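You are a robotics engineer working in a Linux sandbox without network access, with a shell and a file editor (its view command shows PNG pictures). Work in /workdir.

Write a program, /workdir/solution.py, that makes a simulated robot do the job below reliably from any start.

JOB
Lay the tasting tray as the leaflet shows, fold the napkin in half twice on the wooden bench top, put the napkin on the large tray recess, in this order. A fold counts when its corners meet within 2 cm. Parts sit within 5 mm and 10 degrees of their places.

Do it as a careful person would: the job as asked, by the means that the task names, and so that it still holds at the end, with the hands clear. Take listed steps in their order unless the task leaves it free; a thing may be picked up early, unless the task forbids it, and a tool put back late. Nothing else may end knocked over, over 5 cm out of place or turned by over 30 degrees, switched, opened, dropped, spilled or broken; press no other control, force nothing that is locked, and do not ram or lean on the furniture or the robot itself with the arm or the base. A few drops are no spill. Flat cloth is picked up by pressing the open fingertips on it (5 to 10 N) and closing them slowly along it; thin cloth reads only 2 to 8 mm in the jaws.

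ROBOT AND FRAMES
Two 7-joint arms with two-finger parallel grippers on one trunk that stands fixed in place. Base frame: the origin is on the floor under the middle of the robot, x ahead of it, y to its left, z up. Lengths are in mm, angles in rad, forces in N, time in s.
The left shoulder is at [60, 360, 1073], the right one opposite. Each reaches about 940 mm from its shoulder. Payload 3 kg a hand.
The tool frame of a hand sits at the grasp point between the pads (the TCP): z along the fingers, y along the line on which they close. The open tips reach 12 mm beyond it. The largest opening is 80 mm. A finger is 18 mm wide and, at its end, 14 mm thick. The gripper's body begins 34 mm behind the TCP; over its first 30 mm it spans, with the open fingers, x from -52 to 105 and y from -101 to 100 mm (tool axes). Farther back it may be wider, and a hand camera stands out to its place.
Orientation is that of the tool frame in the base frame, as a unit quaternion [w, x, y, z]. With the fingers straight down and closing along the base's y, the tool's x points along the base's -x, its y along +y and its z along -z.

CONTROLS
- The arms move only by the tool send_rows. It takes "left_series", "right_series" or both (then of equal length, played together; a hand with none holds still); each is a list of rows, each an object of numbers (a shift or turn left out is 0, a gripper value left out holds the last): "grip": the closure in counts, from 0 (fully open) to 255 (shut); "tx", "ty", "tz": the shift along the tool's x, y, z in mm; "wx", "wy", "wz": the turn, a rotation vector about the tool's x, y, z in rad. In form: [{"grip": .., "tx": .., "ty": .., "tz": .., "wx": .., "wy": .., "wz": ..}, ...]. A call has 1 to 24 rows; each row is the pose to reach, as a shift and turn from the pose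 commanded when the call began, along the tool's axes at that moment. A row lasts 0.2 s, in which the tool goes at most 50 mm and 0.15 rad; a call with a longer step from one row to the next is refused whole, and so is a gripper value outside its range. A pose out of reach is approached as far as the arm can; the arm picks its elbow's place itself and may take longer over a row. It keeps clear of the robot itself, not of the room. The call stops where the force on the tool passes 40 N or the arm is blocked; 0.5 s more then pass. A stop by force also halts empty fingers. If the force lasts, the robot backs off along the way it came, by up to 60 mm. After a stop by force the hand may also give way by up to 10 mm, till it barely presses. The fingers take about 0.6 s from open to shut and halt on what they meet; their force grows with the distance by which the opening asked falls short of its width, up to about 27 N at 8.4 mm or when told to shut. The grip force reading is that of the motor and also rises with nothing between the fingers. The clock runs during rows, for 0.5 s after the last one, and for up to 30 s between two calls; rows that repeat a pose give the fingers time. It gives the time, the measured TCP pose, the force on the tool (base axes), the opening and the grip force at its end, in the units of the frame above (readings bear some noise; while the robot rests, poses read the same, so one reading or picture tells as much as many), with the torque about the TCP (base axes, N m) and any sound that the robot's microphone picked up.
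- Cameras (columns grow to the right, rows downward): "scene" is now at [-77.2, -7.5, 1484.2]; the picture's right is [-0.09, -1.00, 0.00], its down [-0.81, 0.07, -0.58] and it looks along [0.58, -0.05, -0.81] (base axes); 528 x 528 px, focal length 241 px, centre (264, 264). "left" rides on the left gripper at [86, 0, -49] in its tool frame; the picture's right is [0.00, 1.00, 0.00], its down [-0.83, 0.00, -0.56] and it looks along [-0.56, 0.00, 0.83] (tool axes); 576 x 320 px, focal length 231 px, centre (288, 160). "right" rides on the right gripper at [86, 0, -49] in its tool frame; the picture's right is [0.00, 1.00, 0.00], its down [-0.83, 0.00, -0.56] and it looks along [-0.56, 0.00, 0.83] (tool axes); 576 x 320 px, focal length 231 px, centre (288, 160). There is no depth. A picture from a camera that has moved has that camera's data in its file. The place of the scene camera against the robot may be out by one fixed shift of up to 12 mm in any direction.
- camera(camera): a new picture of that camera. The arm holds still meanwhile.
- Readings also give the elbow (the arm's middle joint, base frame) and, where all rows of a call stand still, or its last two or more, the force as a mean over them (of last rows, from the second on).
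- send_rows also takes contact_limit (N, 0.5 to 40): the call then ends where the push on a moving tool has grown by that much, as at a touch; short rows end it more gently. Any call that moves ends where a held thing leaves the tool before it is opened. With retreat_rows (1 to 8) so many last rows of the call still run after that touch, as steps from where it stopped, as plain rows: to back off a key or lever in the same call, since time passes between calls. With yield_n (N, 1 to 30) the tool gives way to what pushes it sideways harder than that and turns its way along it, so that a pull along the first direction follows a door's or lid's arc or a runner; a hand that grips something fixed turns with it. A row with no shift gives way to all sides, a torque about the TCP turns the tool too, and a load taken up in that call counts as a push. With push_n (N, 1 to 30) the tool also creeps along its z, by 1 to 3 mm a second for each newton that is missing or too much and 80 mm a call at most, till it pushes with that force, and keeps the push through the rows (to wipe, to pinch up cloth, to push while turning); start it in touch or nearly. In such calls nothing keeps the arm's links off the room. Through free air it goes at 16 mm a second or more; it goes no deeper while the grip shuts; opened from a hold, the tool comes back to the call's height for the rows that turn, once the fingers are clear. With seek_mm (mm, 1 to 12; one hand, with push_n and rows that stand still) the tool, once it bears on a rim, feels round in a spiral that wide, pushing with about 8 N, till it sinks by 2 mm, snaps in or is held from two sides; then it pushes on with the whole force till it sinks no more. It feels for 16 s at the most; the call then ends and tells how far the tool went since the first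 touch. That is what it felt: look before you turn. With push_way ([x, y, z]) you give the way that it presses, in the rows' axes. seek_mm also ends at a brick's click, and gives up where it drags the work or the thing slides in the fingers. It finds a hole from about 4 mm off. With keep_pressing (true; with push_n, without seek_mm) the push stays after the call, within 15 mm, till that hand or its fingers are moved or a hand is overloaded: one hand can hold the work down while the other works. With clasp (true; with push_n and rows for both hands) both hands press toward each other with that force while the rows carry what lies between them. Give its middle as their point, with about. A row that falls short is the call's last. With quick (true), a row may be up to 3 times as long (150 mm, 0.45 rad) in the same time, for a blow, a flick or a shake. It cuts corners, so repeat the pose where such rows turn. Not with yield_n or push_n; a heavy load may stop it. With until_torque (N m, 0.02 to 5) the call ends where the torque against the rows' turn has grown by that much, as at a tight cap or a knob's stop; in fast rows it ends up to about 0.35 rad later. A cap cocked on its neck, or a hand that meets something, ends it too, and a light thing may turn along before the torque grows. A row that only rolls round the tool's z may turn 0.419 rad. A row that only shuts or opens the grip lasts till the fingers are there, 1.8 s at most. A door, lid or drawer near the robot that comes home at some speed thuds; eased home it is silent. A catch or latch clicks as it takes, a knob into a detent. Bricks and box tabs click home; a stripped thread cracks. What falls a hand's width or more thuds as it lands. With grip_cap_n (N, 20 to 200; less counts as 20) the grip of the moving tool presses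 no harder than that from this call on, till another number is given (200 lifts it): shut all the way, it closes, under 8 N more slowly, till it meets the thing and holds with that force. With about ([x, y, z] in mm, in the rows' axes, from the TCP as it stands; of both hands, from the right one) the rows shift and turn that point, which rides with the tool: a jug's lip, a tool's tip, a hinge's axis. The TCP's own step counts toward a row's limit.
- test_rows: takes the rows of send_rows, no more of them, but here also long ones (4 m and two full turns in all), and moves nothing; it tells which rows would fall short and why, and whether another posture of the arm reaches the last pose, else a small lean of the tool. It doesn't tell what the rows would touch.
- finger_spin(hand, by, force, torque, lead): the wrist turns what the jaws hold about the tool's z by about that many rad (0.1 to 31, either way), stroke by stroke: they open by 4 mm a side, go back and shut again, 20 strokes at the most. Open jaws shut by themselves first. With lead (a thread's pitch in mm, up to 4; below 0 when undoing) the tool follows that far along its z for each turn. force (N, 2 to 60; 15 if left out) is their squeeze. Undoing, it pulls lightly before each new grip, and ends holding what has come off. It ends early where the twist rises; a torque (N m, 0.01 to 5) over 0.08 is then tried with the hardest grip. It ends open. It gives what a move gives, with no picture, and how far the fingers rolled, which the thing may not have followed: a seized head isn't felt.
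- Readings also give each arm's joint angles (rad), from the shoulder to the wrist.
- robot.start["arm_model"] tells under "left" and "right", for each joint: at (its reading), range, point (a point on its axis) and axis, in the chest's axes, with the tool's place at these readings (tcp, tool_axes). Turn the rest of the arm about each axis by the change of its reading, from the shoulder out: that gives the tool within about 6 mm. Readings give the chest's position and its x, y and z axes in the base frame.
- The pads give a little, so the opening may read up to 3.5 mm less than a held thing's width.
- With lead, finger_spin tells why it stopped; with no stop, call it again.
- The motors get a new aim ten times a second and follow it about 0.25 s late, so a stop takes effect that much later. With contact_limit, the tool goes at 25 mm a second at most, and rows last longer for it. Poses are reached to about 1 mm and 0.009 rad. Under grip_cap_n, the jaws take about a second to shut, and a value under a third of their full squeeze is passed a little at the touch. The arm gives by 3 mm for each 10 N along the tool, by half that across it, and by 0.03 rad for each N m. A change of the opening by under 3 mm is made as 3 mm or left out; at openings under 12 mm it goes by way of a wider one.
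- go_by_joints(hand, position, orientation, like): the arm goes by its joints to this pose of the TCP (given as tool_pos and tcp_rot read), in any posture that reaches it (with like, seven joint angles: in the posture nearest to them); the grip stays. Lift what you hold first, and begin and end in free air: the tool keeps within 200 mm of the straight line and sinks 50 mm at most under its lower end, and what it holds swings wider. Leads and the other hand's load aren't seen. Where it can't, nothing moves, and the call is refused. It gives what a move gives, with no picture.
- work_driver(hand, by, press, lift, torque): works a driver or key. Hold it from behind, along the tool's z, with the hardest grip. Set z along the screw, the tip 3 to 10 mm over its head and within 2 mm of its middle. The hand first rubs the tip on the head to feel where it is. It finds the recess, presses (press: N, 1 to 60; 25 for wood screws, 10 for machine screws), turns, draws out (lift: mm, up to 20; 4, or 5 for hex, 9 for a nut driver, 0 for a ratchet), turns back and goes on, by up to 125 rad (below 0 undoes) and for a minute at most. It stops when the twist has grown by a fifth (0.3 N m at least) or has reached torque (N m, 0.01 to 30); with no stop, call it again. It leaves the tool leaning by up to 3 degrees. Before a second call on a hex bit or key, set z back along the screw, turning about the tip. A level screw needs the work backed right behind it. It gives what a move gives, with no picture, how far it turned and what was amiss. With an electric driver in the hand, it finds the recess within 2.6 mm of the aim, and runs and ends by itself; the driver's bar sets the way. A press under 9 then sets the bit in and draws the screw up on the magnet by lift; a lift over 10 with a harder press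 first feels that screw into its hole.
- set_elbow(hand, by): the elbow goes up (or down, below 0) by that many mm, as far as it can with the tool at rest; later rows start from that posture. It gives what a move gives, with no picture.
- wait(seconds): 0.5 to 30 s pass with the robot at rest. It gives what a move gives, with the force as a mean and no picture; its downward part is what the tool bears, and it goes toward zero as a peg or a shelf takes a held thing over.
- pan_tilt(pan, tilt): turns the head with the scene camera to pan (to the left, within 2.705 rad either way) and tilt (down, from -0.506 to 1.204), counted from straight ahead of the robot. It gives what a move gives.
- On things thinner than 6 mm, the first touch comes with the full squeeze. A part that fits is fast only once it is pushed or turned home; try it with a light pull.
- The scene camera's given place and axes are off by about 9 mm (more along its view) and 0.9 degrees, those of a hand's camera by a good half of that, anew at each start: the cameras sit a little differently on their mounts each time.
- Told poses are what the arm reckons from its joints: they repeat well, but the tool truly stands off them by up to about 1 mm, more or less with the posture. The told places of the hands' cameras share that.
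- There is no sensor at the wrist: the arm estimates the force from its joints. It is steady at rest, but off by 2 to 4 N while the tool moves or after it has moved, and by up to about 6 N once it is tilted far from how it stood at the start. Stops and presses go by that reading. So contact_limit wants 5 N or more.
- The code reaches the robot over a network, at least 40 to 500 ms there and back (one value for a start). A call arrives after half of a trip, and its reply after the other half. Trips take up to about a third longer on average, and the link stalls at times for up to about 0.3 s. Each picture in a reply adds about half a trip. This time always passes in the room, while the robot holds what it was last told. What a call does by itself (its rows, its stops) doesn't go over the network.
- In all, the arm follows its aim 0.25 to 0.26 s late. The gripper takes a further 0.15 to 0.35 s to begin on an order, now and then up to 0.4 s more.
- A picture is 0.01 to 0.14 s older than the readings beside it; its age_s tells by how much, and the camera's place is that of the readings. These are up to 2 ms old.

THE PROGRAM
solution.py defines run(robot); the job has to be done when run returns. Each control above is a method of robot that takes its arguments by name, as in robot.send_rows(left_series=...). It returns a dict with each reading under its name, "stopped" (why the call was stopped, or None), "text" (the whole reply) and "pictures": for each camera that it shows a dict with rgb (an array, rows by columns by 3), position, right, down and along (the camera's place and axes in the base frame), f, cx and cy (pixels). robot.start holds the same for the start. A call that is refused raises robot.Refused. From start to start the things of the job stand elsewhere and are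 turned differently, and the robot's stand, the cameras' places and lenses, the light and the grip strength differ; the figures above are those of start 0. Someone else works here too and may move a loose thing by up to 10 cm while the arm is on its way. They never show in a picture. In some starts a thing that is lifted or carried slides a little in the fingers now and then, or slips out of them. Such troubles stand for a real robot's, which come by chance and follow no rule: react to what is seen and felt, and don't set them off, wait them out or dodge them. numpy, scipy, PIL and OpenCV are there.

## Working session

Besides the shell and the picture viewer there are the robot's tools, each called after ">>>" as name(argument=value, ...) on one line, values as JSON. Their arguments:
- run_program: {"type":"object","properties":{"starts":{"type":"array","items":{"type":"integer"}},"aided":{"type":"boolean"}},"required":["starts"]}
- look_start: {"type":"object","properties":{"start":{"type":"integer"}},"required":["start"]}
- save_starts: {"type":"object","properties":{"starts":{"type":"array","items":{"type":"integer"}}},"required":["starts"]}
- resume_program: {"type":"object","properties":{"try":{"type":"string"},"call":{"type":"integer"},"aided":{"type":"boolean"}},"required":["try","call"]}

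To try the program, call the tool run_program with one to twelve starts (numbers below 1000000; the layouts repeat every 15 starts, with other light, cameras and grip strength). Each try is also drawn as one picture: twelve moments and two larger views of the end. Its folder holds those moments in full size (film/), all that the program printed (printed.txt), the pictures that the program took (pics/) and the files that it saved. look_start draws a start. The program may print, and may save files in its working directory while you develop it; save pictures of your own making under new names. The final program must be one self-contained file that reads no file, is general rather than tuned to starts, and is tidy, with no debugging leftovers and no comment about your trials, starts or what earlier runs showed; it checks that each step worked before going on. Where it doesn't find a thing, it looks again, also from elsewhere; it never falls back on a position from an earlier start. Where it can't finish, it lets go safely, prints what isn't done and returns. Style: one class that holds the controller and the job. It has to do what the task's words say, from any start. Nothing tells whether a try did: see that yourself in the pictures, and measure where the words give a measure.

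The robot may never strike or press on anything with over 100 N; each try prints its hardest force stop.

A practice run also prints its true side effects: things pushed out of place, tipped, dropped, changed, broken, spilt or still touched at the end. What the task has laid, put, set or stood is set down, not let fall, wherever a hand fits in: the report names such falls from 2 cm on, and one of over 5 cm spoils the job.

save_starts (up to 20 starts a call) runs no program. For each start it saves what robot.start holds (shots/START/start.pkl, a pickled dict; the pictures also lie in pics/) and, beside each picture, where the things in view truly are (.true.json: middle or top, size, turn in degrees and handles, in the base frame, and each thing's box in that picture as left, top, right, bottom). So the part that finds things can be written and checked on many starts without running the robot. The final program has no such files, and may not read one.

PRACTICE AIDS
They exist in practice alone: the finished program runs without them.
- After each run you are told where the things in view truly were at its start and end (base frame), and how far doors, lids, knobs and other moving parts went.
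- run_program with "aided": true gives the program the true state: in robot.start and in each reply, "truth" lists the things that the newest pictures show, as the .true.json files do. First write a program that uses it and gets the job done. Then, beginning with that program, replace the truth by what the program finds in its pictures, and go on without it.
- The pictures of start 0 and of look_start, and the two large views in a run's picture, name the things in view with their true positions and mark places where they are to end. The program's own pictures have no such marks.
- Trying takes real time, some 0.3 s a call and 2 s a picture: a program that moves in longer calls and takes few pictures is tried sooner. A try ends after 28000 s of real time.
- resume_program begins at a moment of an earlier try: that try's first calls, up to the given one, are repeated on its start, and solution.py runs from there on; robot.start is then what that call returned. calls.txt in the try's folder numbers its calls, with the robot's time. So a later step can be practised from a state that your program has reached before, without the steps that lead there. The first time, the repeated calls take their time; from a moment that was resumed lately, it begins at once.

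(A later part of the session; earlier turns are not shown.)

View /tmp/a.png

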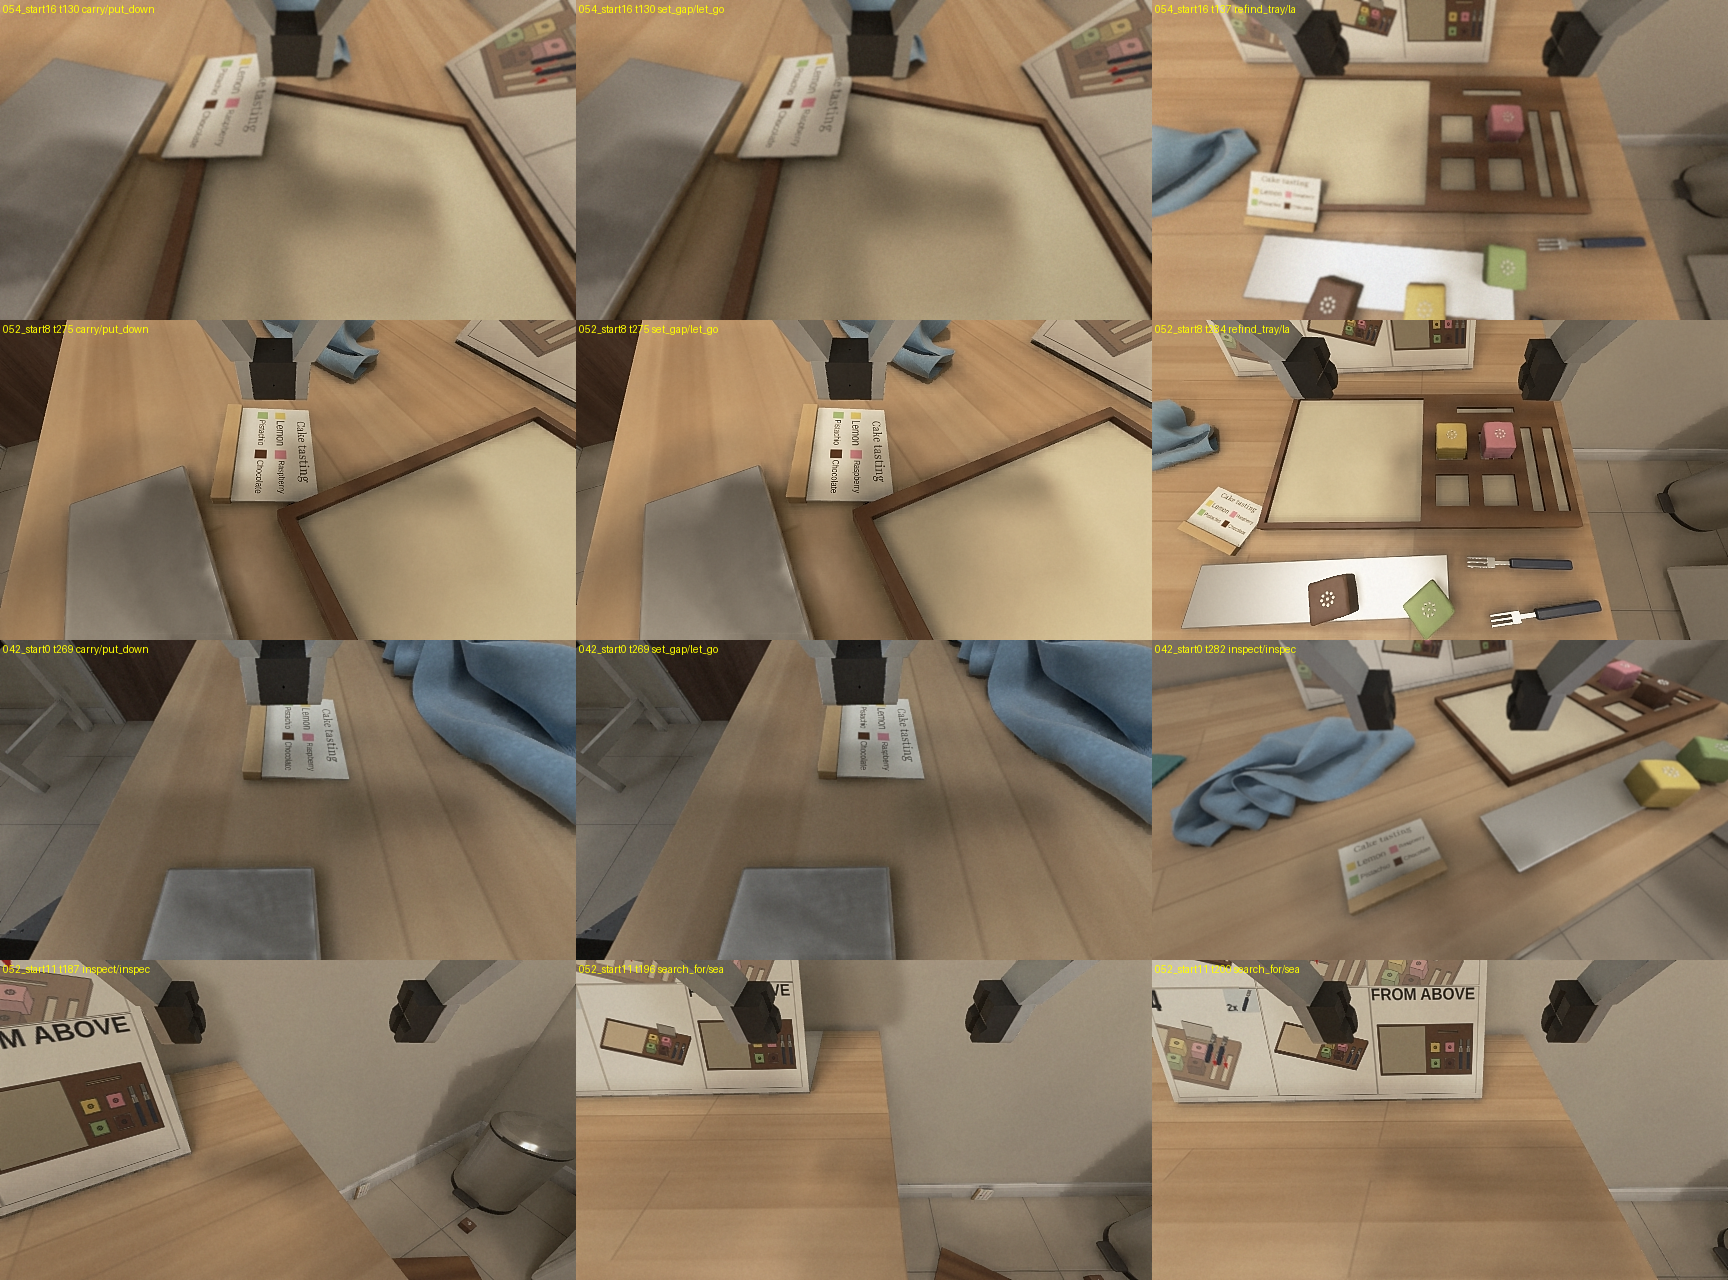

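```bash
cd /workdir/dev; wc -l p[0-9]_*.py; ls; cat p5_lay.py
```

```text
    39 p0_head.py
   218 p1_motion.py
    98 p2_vision.py
   114 p3_tray.py
   286 p4_parts.py
   592 p5_lay.py
   290 p6_cloth.py
   544 p7_fold.py
  2181 total
base0.py
build.py
cal.pkl
cv.py
data.py
dd.py
e1.py
e_1.py
e_2.py
e_3.py
e_4.py
e_5.py
e_6.py
e_7.py
e_8.py
e_9.py
e_cloth.py
e_collect.py
e_f2.py
e_k2.py
e_lay.py
e_log.py
e_m.py
e_q.py
e_u.py
e_ul.py
e_v.py
ed.py
f2v.py
fake.py
fake2.py
hg.py
hh.py
hl.py
hs.py
lg.sh
lr.py
lv.py
mr.py
mv.py
mv2.py
nl.sh
ns.py
old10_p6.txt
old10_p7.txt
old2_p6.txt
old2_p7.txt
old3_p6.txt
old3_p7.txt
old4_p6.txt
old4_p7.txt
old5_p6.txt
old5_p7.txt
old6_wipe.txt
old7_p6.txt
old7_p7.txt
old8_e_cloth.txt
old8_p6.txt
old8_p7.txt
old9_p6.txt
old9_p7.txt
old_p6.txt
old_p7.txt
p0_head.py
p1_motion.py
p2_vision.py
p3_tray.py
p4_parts.py
p5_lay.py
p6_cloth.py
p7_fold.py
pv.py
rb.py
rs.py
rv.py
seq.py
show.py
sv.py
t_b2.py
t_brink.py
t_c1.py
t_card.py
t_choc.py
t_col.py
t_cor.py
t_h.py
t_heap.py
t_hold.py
t_hold2.py
t_hold3.py
t_ik.py
t_lane.py
t_like.py
t_m2.py
t_m3.py
t_m4.py
t_mid.py
t_n.py
t_pad.py
t_parts.py
t_r.py
t_r2.py
t_r3.py
t_reach.py
t_route.py
t_shape.py
t_size.py
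t_track.py
t_tray.py
t_tray2.py
t_twist.py
t_v1.py
t_v2.py
tl.py
tv.py
x1.py
z.py
zz.py
    # ------------------------------------------------------------------ looking round

    def calibrate(self):
        """Finds the tray and measures on it how the two hand cameras sit on their mounts."""
        self.take_turn("right")
        hollows = list(self.HOLLOWS)
        found = []
        for camera in ((630, -220, 1070), (600, -60, 1070), (640, -400, 1070), (560, -220, 1120)):
            rot = self.facing(0, -15)
            if self.travel("right", np.array(camera) - rot @ self.CAMERA_IN_TOOL, rot):
                view = self.shoot("right")
                found += [(*self.search_tray(view, height), view) for height in (720, 750, 780)]
                if max(match for _, match, _ in found) > 0.62:
                    break
        tray, match, view = max(found, key=lambda entry: entry[1], default=(None, 0, None))
        if match < 0.45:
            raise self.Trouble("the tray is not in sight")
        views = [view]
        tray, _ = self.fit_tray(views, tray, hollows, "right", (8, 4))
        for spot, distance, yaw, pitch in (((-50, -90), 210, 0, -15), ((-20, -90), 200, 80, 0),
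                                           ((-20, -90), 190, 0, 5), ((-20, -90), 200, -80, 0)):
            view = self.look_at("right", self.from_tray((*spot, 0), tray), distance, yaw, pitch, (0, 10, 20))
            if view is not None:
                views.append(view)
                tray, _ = self.fit_tray(views, tray, hollows, "right", (10, 5, 3))
        tray, share = self.fit_tray(views, tray, hollows, "right", (4, 2), pads=True)
        if share < 0.7:
            raise self.Trouble("the tray could not be measured")
        self.tray = tray
        self.learn_wood(views[0])
        self.take_turn("left")
        others = []
        for spot, distance, yaw, pitch in (((-60, 330), 340, 0, -15), ((-30, 150), 290, -30, 12),
                                           ((-40, 170), 230, -70, 10)):
            view = self.look_at("left", self.from_tray((*spot, 0)), distance, yaw, pitch, (0, 8, 16, 24))
            if view is not None:
                others.append(view)
                self.fit_tray(views + others, tray, hollows, "left", (10, 6, 3))
        if not others:
            raise self.Trouble("the left hand cannot look at the tray")
        self.fit_tray(views + others, tray, hollows, "left", (4, 2), pads=True)
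        self.learn_wood(others[0])
        for view in views + others:
            view.clear = self.clear_of_fingers(view)
        return [views[0], others[0]]

    def free_hollows(self):
        return [name for name in self.HOLLOWS if name not in self.laid]

    def move_tray(self, tray):
        """Enters a new place of the tray, which takes along what has been laid on it."""
        tray = np.r_[tray[:2], self.tray[2], tray[3]]
        for part in self.laid.values():
            part.place = self.from_tray(self.to_tray(part.place), tray)
            part.rot = self.turn("z", tray[3] - self.tray[3]) @ part.rot
        self.tray = tray

    def track_tray(self, view):
        """Updates the tray's pose from a picture; tells whether the tray is about where it was."""
        tray, share = self.fit_tray([view], self.tray, self.free_hollows(), reaches=(7, 3, 2))
        if share > 0.6 and np.linalg.norm(tray[:2] - self.tray[:2]) < 12 and abs(tray[3] - self.tray[3]) < 3:
            self.move_tray(tray)
            return True
        return False

    def refind_tray(self, hand="right"):
        """Looks for the tray afresh, in case it has been moved."""
        spot, yaw = ((-40, -20, 0), 0) if hand == "right" else ((-30, 150, 0), -30)
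        for distance, pitch in ((330, -12), (300, 0)) if hand == "right" else ((290, 12), (340, 20)):
            view = self.look_at(hand, self.from_tray(spot), distance, yaw, pitch, (0, 10, 20))
            if view is None:
                continue
            if self.track_tray(view):
                return
            tray, match = self.search_tray(view, self.tray[2])
            tray, share = self.fit_tray([view], tray, self.free_hollows(), reaches=(8, 4, 2))
            if match > 0.4 and share > 0.6:
                self.move_tray(tray)
                return
        raise self.Trouble("the tray is not in sight")

    def tray_has_moved(self):
        """Has the left hand look for the tray while the right one is busy."""
        before = self.tray
        self.refind_tray("left")
        self.park("left")
        return np.abs(self.tray - before).max() > 3

    def nearer_hand(self, point):
        return "left" if point[1] > 20 else "right"

    def note_parts(self, view):
        """Enters the loose cakes and forks that a picture shows."""
        for name in self.CAKES:
            cake = None if name in self.laid else self.find_cake(view, name)
            if cake is not None and (name not in self.loose or cake.support > self.loose[name].support
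                                     or np.linalg.norm(cake.place - self.loose[name].place) > 20):
                self.loose[name] = cake
        slots = [slot for slot in ("inner fork", "outer fork") if slot not in self.laid]
        forks = [fork for fork in self.find_forks(view) if not self.is_laid(fork)]
        known = [self.loose[slot] for slot in slots if slot in self.loose]
        forks += [old for old in known if all(np.linalg.norm(old.place - new.place) > 15 for new in forks)]
        self.loose.update(zip(slots, forks))

    def is_laid(self, part):
        return any(np.linalg.norm(part.place - other.place) < 12 for other in self.laid.values())

    def search_for(self, slot):
        """Looks over the bench, from one place after another, until the part for this slot is found."""
        last = self.loose.pop(slot, None)
        spots = [self.from_tray((x, y, 0)) for x, y in ((-150, 380), (-150, 150), (-150, -120), (-20, 380),
                                                        (-20, -60), (-150, 520), (-220, 250), (-220, -120))]
        if last is not None:
            spots = [last.place] + sorted(spots, key=lambda spot: np.linalg.norm(spot - last.place))
        elif slot != "card":
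            spots.sort(key=lambda spot: abs(spot[1] - self.tray[1] + (100 if "fork" in slot else -150)))
        for spot in spots:
            hand = self.nearer_hand(spot)
            self.take_turn(hand)
            spot = np.r_[spot[:2], self.bench + 20]
            view = self.look_at(hand, spot, 270, 0, 10 if slot == "card" else -12, (0, 10, 20))
            if view is None:
                continue
            if slot == "card":
                card = self.find_card(view, spot, 190)
                self.loose.update({slot: card} if card is not None else {})
            else:
                self.note_parts(view)
            if slot in self.loose:
                return
        raise self.Trouble(f"the {slot} is not in sight")

    def spot_part(self, view, part):
        """The same part in a new picture, wherever near its last place it now is, or None."""
        if part.kind == "cake":
            return self.find_cake(view, part.name, part.place)
        if part.kind == "card":
            return self.find_card(view, part.place)
        forks = [fork for fork in self.find_forks(view) if not self.is_laid(fork)]
        fork = min(forks, key=lambda fork: np.linalg.norm(fork.place - part.place), default=None)
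        if fork is not None and not fork.sure and fork.rot[:, 0] @ part.rot[:, 0] < -0.8:
            fork.rot = fork.rot @ self.turn("z", 180)
        return fork

    LYING_SLACK = {"cake": np.array([8, 8, 5, 7, 7, 20.0]), "fork": np.array([8, 8, 4, 0.3, 4, 20.0]),
                   "card": np.array([8, 8, 3, 0.5, 0.5, 20.0])}

    def inspect(self, slot):
        """Measures a loose part from close by, from two sides."""
        for _ in range(3):
            if slot not in self.loose:
                self.search_for(slot)
            part = self.loose[slot]
            hand = self.nearer_hand(part.place)
            self.take_turn(hand)
            if part.kind == "card":
                angles = [(self.heading(part.rot[:, 0]) + yaw, 5) for yaw in (-25, 25, 0)]
            else:
                angles = ((-45, -8), (45, -8), (-100, -5), (100, -5), (0, -25))
            sightings = []
            for count, (yaw, pitch) in enumerate(angles):
                view = self.look_at(hand, part.place, 182, yaw, pitch, (0, 12, 24))
                seen = None if view is None else self.spot_part(view, part)
                if seen is not None:
                    sightings = (sightings if np.linalg.norm(seen.place - part.place) < 12 else []) + [(seen, view)]
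                    part = self.loose[slot] = max(sightings, key=lambda sighting: sighting[0].support)[0]
                if sum(seen.support > 0.65 for seen, _ in sightings) >= 2 or (count >= 2 and not sightings):
                    break
            views = [view for _, view in sorted(sightings, key=lambda sighting: -sighting[0].support)]
            if len(views) >= 2:
                self.loose[slot] = self.fit_part(part, views[:2], self.LYING_SLACK[part.kind], frame=part.rot)
                return self.loose[slot]
            if not views:
                self.search_for(slot)
        if slot in self.loose and views:
            return self.loose[slot]
        raise self.Trouble(f"the {slot} could not be measured")

    # ------------------------------------------------------------------ planning a grasp

    def surface_points(self, part):
        half = np.array(self.SHAPES[part.kind][0]) - (0.7 if part.kind == "cake" else 0)
        axes = [np.linspace(-h, h, 2 + int(h / 2.5)) for h in half]
        return part.place + np.array(list(itertools.product(*axes))) @ part.rot.T

    def obstacles(self, without=None, rim=True):
        """Points on all that a hand must keep clear of: the other parts, the leaflet and the tray's rim."""
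        parts = [part for slot, part in {**self.loose, **self.laid}.items() if slot != without]
        fixed = [(135 + 0.55 * z, y, z) for z in range(0, 260, 20) for y in range(-150, 451, 20)]
        if rim:
            fixed += [(x, y, 5.0) for x in (-106, 106) for y in range(-210, 211, 6)]
            fixed += [(x, y, 5.0) for y in (-209, 209) for x in range(-108, 109, 6)]
        return np.concatenate([self.from_tray(fixed)] + [self.surface_points(part) for part in parts])

    def holds(self, part):
        """The ways to hold a part, as (cost, TCP in the part's frame, tool orientation in the part's frame)."""
        if part.kind == "cake":
            options = [(0.25 * z, (0, 0, 6 + z), yaw, pitch) for z in (0, 4, 8, 12) for yaw in (0, 90, 180, 270)
                       for pitch in (0, 8, 16, 24, -8, -16, -24)]
        elif part.kind == "fork":
            options = [(0.05 * abs(x - 26) + yaw / 90, (x, 0, 9.5), yaw, pitch) for x in (33, 29, 27.5, 26, 24.5, 23, 16, 8, 0)
                       for yaw in (0, 180) for pitch in (0, 8, -8)]
        else:
            options = [(0.2 * z, (0, 0, 10 + z), yaw, pitch) for z in (0, 6, 12) for yaw in (90, -90)
                       for pitch in (0, 8, 16, 24, -8, -16, -24)]
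        return [(cost + abs(pitch) / 8, np.array(spot, float), self.facing(yaw, pitch)) for cost, spot, yaw, pitch in options]

    @staticmethod
    def tool_for(place, rot, hold):
        """The tool's pose when a part that is held so has this pose."""
        return place + rot @ hold[0], rot @ hold[1]

    WIDTH = {"cake": 41.5, "fork": 11.5, "card": 1.2}
    RELEASE_GAP = {"cake": 48.0, "fork": 16.0, "card": 14.0}
    # The room kept under a carried part, and the height of the plate that it may have to pass.
    HEADROOM = {"cake": 22.0, "fork": 15.0, "card": 22.0}
    PLATE = 6.5

    def seat(self, slot):
        """The pose of a part that sits in its hollow."""
        kind = "cake" if slot in self.CAKES else slot.split()[-1]
        x, y = self.HOLLOWS[slot][:2]
        part = self.new_part("fork" if kind == "fork" else slot,
                             self.from_tray((x - (27 if kind == "fork" else 0), y, self.STANCE[kind])), self.tray[3])
        return part

    def leaning_card(self, lean, shift):
        """The card's pose when it leans toward the robot on the near edge of its foot, at the slot's near wall."""
        x, y, half, _ = self.HOLLOWS["card"]
        pivot = (x - half + 0.4 + self.TRAY_DEPTH * np.tan(np.radians(lean)) + shift, y, 0.0)
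        rot = self.turn("z", self.tray[3]) @ self.turn("y", -lean)
        return self.from_tray(pivot) + rot @ np.array([4.3, 0, self.STANCE["card"]]), rot

    def goals(self, slot, relay):
        """Where a part may be put down, as (cost, place, orientation, lean): its seat, or else
        a spot in the large recess that both hands reach."""
        seat = self.seat(slot)
        if relay:
            spots = ((0, 102),) if seat.kind == "fork" else ((-70, 60), (-70, 100), (-70, 140))
            return [(abs(yaw) / 60 + y / 15, self.from_tray((x, y, self.STANCE[seat.kind])), self.turn("z", yaw), 0)
                    for x, y in spots for yaw in (range(-180, 180, 30) if seat.kind != "card" else (0, 25, -25))]
        if seat.kind == "card":
            return [((lean - 17) / 4, seat.place, seat.rot, lean) for lean in (17, 21, 25)]
        return [(0.0, seat.place, seat.rot @ self.turn("z", yaw), 0)
                for yaw in ((0, 90, 180, 270) if seat.kind == "cake" else (0,))]

    def reaches(self, hand, place, rot, lift):
        """The joint angles at a pose, if the hand can also rise from there; else None."""
        angles = self.posture(hand, place, rot)
        if angles is None or self.posture(hand, place + lift * self.UP, rot, angles) is None:
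            return None
        return angles

    def plan_move(self, slot, hand, relay):
< truncated lines 383-465 >
...0, 1]), plan.hold[1])
        return True

    def held_part(self, hand, part, hold):
        """A part with the pose that it has if it is still held so."""
        place, frame = self.pose(hand)
        rot = frame @ hold[1].T
        return Record(**{**vars(part), "place": place - rot @ hold[0], "rot": rot})

    def relief(self, without):
        """A function that gives the height of what stands at or close beside points, apart from one part."""
        cell, low = 2.0, np.array([-420.0, -480.0])
        cells = self.grid(low, (200, 800), cell, 0.0)[..., :2]
        heights = np.where((np.abs(cells) < self.TRAY_HALF).all(-1), self.TRAY_DEPTH, self.PLATE - self.TRAY_BASE)

        def indices(points):
            found = ((self.to_tray(points)[..., :2] - low) / cell).round().astype(int)
            return tuple(np.moveaxis(np.clip(found, 0, np.array(heights.shape) - 1), -1, 0))

        points = self.obstacles(without, rim=False)
        np.maximum.at(heights, indices(points), points[:, 2] - self.tray[2])
        heights = cv2.dilate(heights, cv2.getStructuringElement(cv2.MORPH_ELLIPSE, (9, 9))) + self.tray[2]
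        return lambda points: heights[indices(points)]

    def underside(self, part, hold):
        """Points under the hand and under the part that it holds (tool frame), and the room that each needs."""
        hand = [(x, y, high[2]) for low, high in self.hand_boxes(self.WIDTH[part.kind])
                for x in np.linspace(low[0], high[0], 2 + int((high[0] - low[0]) / 12))
                for y in np.linspace(low[1], high[1], 2 + int((high[1] - low[1]) / 12))]
        shape = (self.surface_points(part) - part.place) @ part.rot
        shape = np.unique(shape[:, :2].round(), axis=0)
        if part.kind == "fork":
            shape = np.r_[shape[::2], shape[::2] + [54, 0]]
        held = (np.c_[shape, np.full(len(shape), -self.STANCE[part.kind])] - hold[0]) @ hold[1]
        return np.r_[hand, held], np.r_[np.full(len(hand), 3.0), np.full(len(held), self.HEADROOM[part.kind])]

    def turning(self, hand, place, rot):
        """Orientations from the hand's present one to another, the way round that the wrist allows."""
        frame, wrist = self.pose(hand)[1], self.posture(hand, place, rot)
        change = self.heading(rot[:, 1]) - self.heading(frame[:, 1])
        expected = 0.0 if wrist is None else np.degrees(wrist[6] - self.joints(hand)[6]) * self.WRIST_SENSE[hand]
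        change = expected + self.wrap(change - expected)
        rest = Rotation.from_matrix((self.turn("z", change) @ frame).T @ rot).as_rotvec()
        return [self.turn("z", t * change) @ frame @ cv2.Rodrigues(t * rest)[0]
                for t in np.linspace(0, 1, 2 + int(abs(change) / 12))]

    def route(self, slot, hand, hold, place, rot):
        """The lowest way for a held part to a pose of the tool: to a spot with room to turn, then in from one side."""
        part, (here, frame) = self.loose[slot], self.pose(hand)
        relief, (points, room) = self.relief(slot), self.underside(part, hold)
        upright = self.turn("z", self.heading((rot @ hold[1].T)[:, 0])) @ hold[1]
        turns = self.turning(hand, place, rot if part.kind != "card" else upright)

        def leg(start, end, rots):
            spots = np.linspace(start, end, max(len(rots), 2 + int(np.linalg.norm((end - start)[:2]) / 10)))
            rots = np.array([rots[int(t)] for t in np.linspace(0.5, len(rots) - 0.5, len(spots))])
            offsets = np.einsum("kij,nj->kni", rots, points)
            needs = (relief(spots[:, None] + offsets) + room - offsets[..., 2]).max(1)
            return [(np.r_[spot[:2], need], rot) for spot, need, rot in zip(spots, needs, rots)]

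        def within_reach(way):
            return all(self.posture(hand, *way[k]) is not None for k in {0, len(way) // 2, -1})

        goal, lean = self.to_tray(place), Rotation.from_matrix(turns[-1].T @ rot).as_rotvec()
        leaning = [turns[-1] @ cv2.Rodrigues(t * lean)[0] for t in np.linspace(0, 1, 6)]
        pivots = [here] + [self.from_tray((x, y, 0)) for x in (-215, -165, -45, 0)
                           for y in (goal[1], goal[1] - 75, 60, 110, self.to_tray(here)[1])]
        outs = [leg(here, pivot, turns[:1]) + spin for pivot in pivots if within_reach(spin := leg(pivot, pivot, turns))]
        ways = [leg(here, place, turns + leaning)]
        for shift in ((0, 0, 0), (-60, 0, 0), (-150, 0, 0), (0, -70, 0), (0, 80, 0), (0, 125, 0), (-20, 125, 0)):
            entry = self.from_tray(goal + shift)
            for before, after in [(leaning, leaning[-1:])] + [(leaning[:1], leaning)] * (part.kind == "card"):
                last = leg(entry, place, after)
                if within_reach(last):
                    ways += [out + leg(out[-1][0], entry, before) + last for out in outs]

        def cost(way):
            heights = np.array([spot[2] for spot, _ in way]) - self.bench - hold[0][2] - self.STANCE[part.kind]
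            slants = [1 - (turned @ hold[1].T)[2, 2] for _, turned in way]
            return heights.max() + np.sum(heights + 10) / 120 + 6 * np.sum(slants)

        ways.sort(key=cost)
        return next((way for way in ways[:25] if all(self.posture(hand, *pose) is not None for pose in way[::4])), ways[0])

    def carry(self, slot, hand, hold, place, rot):
        """Carries a held part to a pose of the tool, close over what is under it so that it cannot fall far."""
        part, (here, frame) = self.loose[slot], self.pose(hand)
        way = self.route(slot, hand, hold, place, rot)
        heights = ndimage.maximum_filter1d([spot[2] for spot, _ in way[:-1]] + [max(place[2], way[-1][0][2])], 5)
        poses = [(np.r_[spot[:2], height], turned) for (spot, turned), height in zip(way, heights)]
        poses = [((here + poses[0][0]) / 2, frame)] + poses[:-1:2] + poses[-1:]
        for first in range(0, len(poses), 10):
            if not self.follow({hand: poses[first:first + 10]}, step=30) or not self.holding(hand, part):
                raise self.Trouble(f"the {part.name} did not get to its place in the fingers")

    def fork_hold(self, view, part, hold):
        """How a fork lies in the fingers by the hand's own picture, as it may have slid along them."""
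        place, frame = view.tool
        held = self.held_part(view.hand, part, hold)
        fits = [self.fit_part(Record(**{**vars(held), "place": held.place + shift * held.rot[:, 0]}), [view],
                              np.array([8, 0.3, 0.5, 0.2, 1, 0.3]), (4, 2), held.rot) for shift in range(-36, 37, 9)]
        fit = max(fits, key=lambda fit: self.overlap(view, fit))
        slide = (fit.place - held.place) @ held.rot[:, 0]
        return hold if abs(slide) < 3 or fit.support < 0.5 else (hold[0] - [slide, 0, 0], hold[1])

    def overlap(self, view, part):
        """How well a part's shape covers the pixels of its colour."""
        mask = np.zeros(view.clear.shape, np.float32)
        pixels = self.project(view, part.place + self.hull_points(part.kind) @ part.rot.T)
        cv2.fillConvexPoly(mask, cv2.convexHull(np.round(pixels).astype(np.int32)), 1.0)
        return float(np.sum(mask * view.clear * (self.likeness(view, part.name) - 0.4)))

    def put_down(self, slot, hand, plan, relay):
        """Carries a held part to its goal, sets it down there and lets go."""
        part = self.loose[slot]
        turned = self.turn("z", self.tray[3]).T @ plan.goal[1]
        hover = self.HEADROOM[part.kind] + (5 if part.kind != "card" else 10)

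        def target(lift):
            if plan.lean:
                place, rot = self.leaning_card(plan.lean, 2.5)
            else:
                place = plan.goal[0] if relay else self.seat(slot).place
                rot = self.turn("z", self.tray[3]) @ turned
            return self.tool_for(place + lift * rot[:, 2], rot, plan.hold)

        self.carry(slot, hand, plan.hold, *target(hover))
        for _ in range(3):
            view = self.shoot(hand)
            if not self.holding(hand, part):
                raise self.Trouble(f"the {part.name} slipped out of the fingers")
            if not self.track_tray(view) and not relay and self.tray_has_moved():
                self.carry(slot, hand, plan.hold, *target(hover))
                view = self.shoot(hand)
                self.track_tray(view)
            if part.kind == "fork":
                plan.hold = self.fork_hold(view, part, plan.hold)
            if not relay and self.clearance(*target(0), self.WIDTH[part.kind], self.obstacles(slot, rim=False)) < -2:
                return self.put_aside(slot, hand, plan)
            self.settle(hand, *target(hover), within=0.4)
            self.line(hand, *target(1.0 if part.kind == "fork" else -0.5), step=1.3, contact_limit=7)
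            here, frame = self.pose(hand)
            upright = self.held_part(hand, part, plan.hold).rot[:, 2]
            early = (here - target(0)[0]) @ upright - (3.0 if plan.lean else 0.0)
            if early < 5.5 or part.kind == "fork":
                break
            # It touched down too soon: it has slid out along the fingers.
            plan.hold = (plan.hold[0] + (early + 1) * plan.hold[1][:, 2] / plan.hold[1][2, 2], plan.hold[1])
            hover = 9
            self.line(hand, here + hover * upright, frame, step=4)
        if plan.lean:
            # The foot's far edge rests on the slot's far rim: drawn back to the near wall, it drops in.
            here = here + self.turn("z", self.tray[3]) @ [-4.0, 0, 0.3]
            self.line(hand, here, frame, step=0.8)
            self.line(hand, here - 4.5 * upright, frame, step=0.6, contact_limit=7)
        self.set_gap(hand, self.RELEASE_GAP[part.kind])
        here, frame = self.pose(hand)
        self.loose[slot] = self.held_part(hand, part, plan.hold)
        if plan.lean:
            self.loose[slot] = self.seat(slot)
            here = self.tool_for(self.seat(slot).place, self.seat(slot).rot, plan.hold)[0]
            self.line(hand, here, frame, step=3)
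        self.line(hand, here + 35 * self.UP, frame, step=8)
        self.line(hand, here + 60 * self.UP, frame)
        return not relay

    def put_aside(self, slot, hand, plan):
        """Sets a part that cannot be seated as it is held down in the large recess, to be taken afresh."""
        part = self.seat(slot)
        plan.goal, plan.lean = (self.from_tray((-35, 60, self.STANCE[part.kind])), plan.goal[1]), 0
        return self.put_down(slot, hand, plan, True)

    def look_at_seat(self, place, pitch, distance):
        views = [self.look_at("right", place, distance, yaw, pitch, (0, 12, 24)) for yaw in (-25, 25)]
        views = [view for view in views if view is not None]
        if not views or not self.track_tray(views[-1]):
            self.refind_tray()
        return views

    def measure_seated(self, slot, views):
        """A part fitted to the pictures at its hollow, and whether it sits in it."""
        seat = self.seat(slot)
        slack = np.array([8, 8, 2, 8, 8, 10.0]) if seat.kind != "fork" else np.array([8, 8, 3, 1, 6, 10.0])
        part = self.fit_part(seat, views, slack, (6, 3, 2, 2))
        top = self.SHAPES[seat.kind][0][2] * (part.rot[:, 2] - self.UP) * (seat.kind == "cake")
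        off = (part.place + top - seat.place) @ seat.rot
        askew = np.degrees(Rotation.from_matrix(seat.rot.T @ part.rot).magnitude())
        seen = part.support > 0.45 or (part.kind == "cake" and part.pearls == len(views) > 0)
        return part, bool(seen and np.abs(off[:2]).max() < 3.1 and abs(off[2]) < 2.5 and askew < 5.5)

    def check_seated(self, slot):
        """Looks whether a part sits in its hollow, and enters it as laid or loose."""
        self.laid[slot] = self.seat(slot)
        views = self.look_at_seat(self.seat(slot).place, *((12, 190) if slot == "card" else (-5, 170)))
        part, sits = self.measure_seated(slot, views)
        del self.laid[slot]
        self.loose.pop(slot, None)
        (self.laid if sits else self.loose)[slot] = part
        return sits

    def check_tray(self):
        """Looks over all that has been laid, and lays again what no longer sits in its hollow."""
        self.take_turn("right")
        views = self.look_at_seat(self.from_tray((-10, -110, 20)), 5, 235)
        for slot in list(self.laid):
            if not self.measure_seated(slot, views)[1] and not self.check_seated(slot):
                self.lay(slot)

    def let_go(self, hand):
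        """Sets down whatever the hand still holds, opens it and lifts it clear."""
        here, frame = self.pose(hand)
        if self.state[hand + "_grasp_force"] > 5 and self.gap(hand) > 0.5:
            self.line(hand, np.r_[here[:2], self.bench + self.hand_depth(frame) + 1], frame, step=5, contact_limit=7)
        self.set_gap(hand, min(self.gap(hand) + 14, 80))
        here, frame = self.pose(hand)
        self.line(hand, np.r_[here[:2], max(here[2], self.bench + 130)], frame, step=20)
        self.set_gap(hand, 80)

    def lay(self, slot):
        """Brings one part into its hollow, by way of the large recess where one grasp will not do."""
        for _ in range(7):
            self.inspect(slot)
            options = [(self.plan_move(slot, "right", False), "right", False)]
            if options[0][0] is None or options[0][0].tight:
                options += [(self.plan_move(slot, hand, True), hand, True) for hand in self.HANDS]
            options = [option for option in options if option[0] is not None]
            if not options:
                raise self.Trouble(f"the {slot} is out of reach")
            plan, hand, relay = min(options, key=lambda option: (option[0].tight, option[2], option[0].cost))
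            if not self.pick(slot, hand, plan):
                continue
            try:
                if self.put_down(slot, hand, plan, relay) and self.check_seated(slot):
                    return
            except self.Trouble:
                self.loose[slot] = self.held_part(hand, self.loose[slot], plan.hold)
                self.let_go(hand)
                self.take_turn("right")
                self.refind_tray()
        raise self.Trouble(f"the {slot} does not sit in its place")

    def lay_tray(self, views):
        """The leaflet's steps: the four cakes, the card, the two forks."""
        for view in views:
            self.note_parts(view)
        for slot in self.CAKES + ("card",):
            if slot not in self.loose:
                self.search_for(slot)
        while cakes := [name for name in self.CAKES if name not in self.laid]:
            plans = {name: self.plan_move(name, "right", False) for name in cakes if name in self.loose}
            # Those at the back go first, as they are not to be carried over the others.
            self.lay(min(cakes, key=lambda name: (plans[name].cost if plans.get(name) else 20) - self.HOLLOWS[name][0] / 12))
        for slot in ("card", "inner fork", "outer fork"):
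            self.lay(slot)
        self.check_tray()
```

```bash
cd /workdir/dev; cat p0_head.py p1_motion.py
```

```text
"""Lays the tasting tray, spreads and folds the napkin, and puts it in the large recess.

Lengths are in mm and angles in degrees, in the robot's base frame unless said otherwise.
"""
import itertools
from types import SimpleNamespace as Record

import cv2
import numpy as np
from scipy import ndimage
from scipy.optimize import least_squares
from scipy.spatial import cKDTree
from scipy.spatial.transform import Rotation


class TastingJob:
    """The controller of both arms, what the cameras find, and the steps of the job."""

    class Trouble(Exception):
        """A step did not go as planned."""

    HANDS = ("left", "right")
    UP = np.array([0.0, 0.0, 1.0])
    CAMERA_IN_TOOL = np.array([86.0, 0.0, -49.0])
    TIP = 12.0
    WRIST_SENSE = {"left": 1, "right": -1}
    EASY_POSTURE = np.array([0.0, 0.2, 0.0, 1.9, 0.0, 1.1, 0.0])

    def __init__(self, robot):
        self.robot = robot
        self.state = robot.start
        self.model = robot.start["arm_model"]
        self.mount = {hand: np.zeros(6) for hand in self.HANDS}
        self.wood = {}
        self.tray = None
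        self.loose = {}
        self.laid = {}
        self.lane = None

    # ------------------------------------------------------------------ geometry

    @staticmethod
    def turn(axis, degrees):
        """The rotation matrix about an axis, given as a letter or a vector."""
        axis = np.eye(3)["xyz".index(axis)] if isinstance(axis, str) else np.asarray(axis, float)
        return cv2.Rodrigues(axis / np.linalg.norm(axis) * np.radians(degrees))[0]

    @classmethod
    def facing(cls, yaw=0.0, pitch=0.0, roll=0.0):
        """A tool orientation. At zero the fingers point down and the camera is on the robot's side;
        pitch swings the fingers away from the camera, roll swings them along the closing line."""
        return cls.turn("z", yaw) @ cls.turn("y", -pitch) @ cls.turn("x", roll) @ np.diag([-1.0, 1.0, -1.0])

    @staticmethod
    def unit(vector):
        vector = np.asarray(vector, float)
        return vector / np.maximum(np.linalg.norm(vector, axis=-1, keepdims=True), 1e-9)

    @staticmethod
    def wrap(degrees, period=360.0):
        return (degrees + period / 2) % period - period / 2

    @staticmethod
    def heading(vector):
        return float(np.degrees(np.arctan2(vector[1], vector[0])))

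    # ------------------------------------------------------------------ kinematics

    def forward(self, hand, angles):
        """The tool's pose at these joint angles, and a point and the axis of each joint."""
        arm = self.model[hand]
        rot, shift = np.eye(3), np.array(self.state["chest position"], float)
        points, axes = np.zeros((7, 3)), np.zeros((7, 3))
        for i in range(7):
            point, axis = np.array(arm["point"][i]), np.array(arm["axis"][i])
            points[i], axes[i] = rot @ point + shift, rot @ axis
            rot = rot @ cv2.Rodrigues(axis * (angles[i] - arm["at"][i]))[0]
            shift = points[i] - rot @ point
        return rot @ np.array(arm["tcp"]) + shift, rot @ np.array(arm["tool_axes"]).T, points, axes

    def posture(self, hand, place, rot, seed=None):
        """Joint angles with the elbow up that reach a pose well inside the limits, or None."""
        low, high = np.array(self.model[hand]["range"]).T + np.array([[0.1], [-0.1]])
        low[3] = 0.62
        if seed is None:
            starts = [np.r_[self.EASY_POSTURE[:6], wrist] for wrist in np.linspace(low[6], high[6], 7)[1::2]]
            starts.sort(key=lambda q: -np.trace(self.forward(hand, q)[1].T @ rot))
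        else:
            starts = [np.array(seed, float)]
        pull = np.array([0.0, 0.0, 1.0, 0.0, 0.5, 0.0, 0.0])
        for angles in starts[:2]:
            for step in range(60):
                here, frame, points, axes = self.forward(hand, angles)
                error = np.r_[(place - here) / 300, cv2.Rodrigues(rot @ frame.T)[0].ravel()]
                if step > 12 and np.linalg.norm(error) < 0.002:
                    return angles
                jacobian = np.r_[np.cross(axes, here - points).T / 300, axes.T]
                stuck = ((angles <= low) | (angles >= high)) & ((jacobian.T @ error > 0) == (angles >= high))
                jacobian[:, stuck] = 0
                inverse = jacobian.T @ np.linalg.inv(jacobian @ jacobian.T + 0.002 * np.eye(6))
                change = inverse @ error
                if step < 12:
                    change -= 0.3 * (np.eye(7) - inverse @ jacobian) @ (pull * angles)
                angles = np.clip(angles + change * min(1.0, 0.5 / (np.abs(change).max() + 1e-9)), low, high)
        return None

    # ------------------------------------------------------------------ moving

    def pose(self, hand):
        w, x, y, z = self.state[hand + "_tcp_rot"]
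        return np.array(self.state[hand + "_tool_pos"], float), Rotation.from_quat([x, y, z, w]).as_matrix()

    def gap(self, hand):
        return float(self.state[hand + "_finger_gap"])

    def joints(self, hand):
        return np.array(self.state[hand + "_joint angles"], float)

    def call(self, control, **arguments):
        """Runs a control, keeps its readings and tells whether it ran to its end."""
        self.state = getattr(self.robot, control)(**arguments)
        return not self.state["stopped"]

    @staticmethod
    def counts(gap):
        return float(np.clip(255 * (1 - gap / 80), 0, 255))

    def elbow_drift(self, hand):
        """Along straight moves the elbow drifts to the side, where it may meet the trunk."""
        angles = self.joints(hand)
        return abs(angles[2] * np.sin(angles[1]))

    def follow(self, paths, step=38.0, swing=0.12, **options):
        """Takes one or both hands through lists of poses, in step with each other, and tells whether they
        got to the end. A pose is (place, orientation) or (place, orientation, finger gap)."""
        trail = {hand: [] for hand in paths}
        last = {hand: self.pose(hand) for hand in paths}
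        for poses in zip(*paths.values()):
            legs = {hand: (np.asarray(pose[0], float) - last[hand][0],
                           Rotation.from_matrix(last[hand][1].T @ pose[1]).as_rotvec())
                    for hand, pose in zip(paths, poses)}
            count = 1 + int(max(max(np.linalg.norm(d) / step, np.linalg.norm(w) / swing) for d, w in legs.values()))
            for hand, pose in zip(paths, poses):
                (place, rot), (shift, spin) = last[hand], legs[hand]
                trail[hand] += [(place + shift * t, rot @ cv2.Rodrigues(spin * t)[0], *pose[2:])
                                for t in np.arange(1, count + 1) / count]
                last[hand] = (np.asarray(pose[0], float), pose[1])
        total = len(next(iter(trail.values())))
        for batch in np.array_split(np.arange(total), -(-total // 22)):
            series = {}
            for hand in paths:
                if not options and self.elbow_drift(hand) > 0.35:
                    self.call("set_elbow", hand=hand, by=150)
                place, rot = self.pose(hand)
                rows = []
                for index in batch:
                    there, frame, *gap = trail[hand][index]
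                    values = np.r_[rot.T @ (there - place), Rotation.from_matrix(rot.T @ frame).as_rotvec()]
                    rows.append(dict(zip(("tx", "ty", "tz", "wx", "wy", "wz"), values.tolist())))
                    if gap:
                        rows[-1]["grip"] = self.counts(gap[0])
                series[hand + "_series"] = rows
            if not self.call("send_rows", **series, **options):
                return False
            for hand in paths:
                (place, rot), (there, frame, *_) = self.pose(hand), trail[hand][batch[-1]]
                if np.linalg.norm(there - place) > 10 or Rotation.from_matrix(rot.T @ frame).magnitude() > 0.1:
                    return False
        return True

    def line(self, hand, place, rot=None, **options):
        """A straight move; tells whether it ran to its end."""
        return self.follow({hand: [(place, self.pose(hand)[1] if rot is None else rot)]}, **options)

    def settle(self, hand, place, rot, within=0.5):
        """Takes out what is left of the error after a move."""
        for _ in range(3):
            here, frame = self.pose(hand)
            if np.linalg.norm(place - here) < within and Rotation.from_matrix(frame.T @ rot).magnitude() < 0.007:
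                return
            self.line(hand, place, rot, step=10)

    def set_gap(self, hand, gap, rows=1, **options):
        gaps = np.linspace(self.gap(hand), gap, rows + 1)[1:]
        return self.call("send_rows", **{hand + "_series": [{"grip": self.counts(g)} for g in gaps]}, **options)

    def jump(self, hand, place, rot, seed=None):
        """A move by the joints through free air, into the posture with the elbow up."""
        place = np.asarray(place, float)
        angles = self.posture(hand, place, rot, seed)
        if angles is None:
            return False
        x, y, z, w = Rotation.from_matrix(rot).as_quat().tolist()
        try:
            return self.call("go_by_joints", hand=hand, position=place.tolist(), orientation=[w, x, y, z],
                             like=angles.tolist())
        except self.robot.Refused:
            return False

    def hand_boxes(self, gap):
        """The fingers, body and camera as boxes (low corner, high corner) in the tool's frame."""
        boxes = [((-52, -101, -140), (45, 101, -34)), ((0, -32, -140), (106, 32, -34))]
        for top, end, thick in ((-6, self.TIP, 14), (-12, -6, 18), (-18, -12, 22), (-34, -18, 30)):
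            boxes += [((-10, gap / 2, top), (10, gap / 2 + thick, end)), ((-10, -gap / 2 - thick, top), (10, -gap / 2, end))]
        return np.array(boxes, float)

    def hand_depth(self, rot, gap=80.0, boxes=slice(None)):
        """How far the lowest point of the hand lies below the TCP."""
        low, high = np.moveaxis(self.hand_boxes(gap)[boxes], 1, 0)
        return float(np.maximum(-low * rot[2], -high * rot[2]).sum(1).max())

    def clearance(self, place, rot, gap, points):
        """The least distance from the hand to any of the points; below zero where one is inside it."""
        if len(points) == 0:
            return np.inf
        low, high = np.moveaxis(self.hand_boxes(gap), 1, 0)
        local = ((points - place) @ rot)[:, None]
        outside = np.maximum(low - local, local - high)
        return float((np.linalg.norm(np.maximum(outside, 0), axis=-1) + np.minimum(outside.max(-1), 0)).min())

    def crowds(self, hand, place, rot):
        """Whether a hand at this pose would come too close to the other one."""
        there, frame = self.pose("right" if hand == "left" else "left")
        points = np.array([point for low, high in self.hand_boxes(80)[:3]
                           for point in itertools.product(*np.linspace(low, high, 5).T)])
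        return self.clearance(place, rot, 80, there + points @ frame.T) < 15

    def travel(self, hand, place, rot):
        """Takes an empty hand to a pose, passing above all that stands on the bench."""
        place = np.asarray(place, float)
        if self.posture(hand, place, rot) is None or self.crowds(hand, place, rot):
            return False
        here, frame = self.pose(hand)
        ceiling = (self.bench if self.tray is not None else place[2] - 300) + 85
        floor = ceiling + max(self.hand_depth(rot), self.hand_depth(frame))
        spin = self.posture(hand, place, rot, self.joints(hand))
        near = (spin is not None and np.linalg.norm(place - here) < 250 and self.elbow_drift(hand) < 0.3
                and np.abs(spin - self.joints(hand)).max() < 1.2)
        floor += 0 if near else 35
        above = [np.r_[point[:2], max(point[2], floor)] for point in (here, place)]
        if near:
            return self.follow({hand: [(above[0], frame), (above[1], rot), (place, rot)]})
        if here[2] < floor - 1:
            self.line(hand, above[0], frame)
        if not self.jump(hand, above[1], rot):
            return False
        return above[1][2] < place[2] + 1 or self.line(hand, place, rot)

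    def park(self, hand):
        """Takes a hand out of the other one's way."""
        home = np.array([430.0, 560.0 if hand == "left" else -450.0, 1030.0])
        if np.linalg.norm(self.pose(hand)[0] - home) > 20 and not self.travel(hand, home, self.facing()):
            self.follow({hand: [(np.r_[self.pose(hand)[0][:2], home[2]], self.pose(hand)[1]), (home, self.facing())]})

    def take_turn(self, hand):
        self.park("right" if hand == "left" else "left")
```

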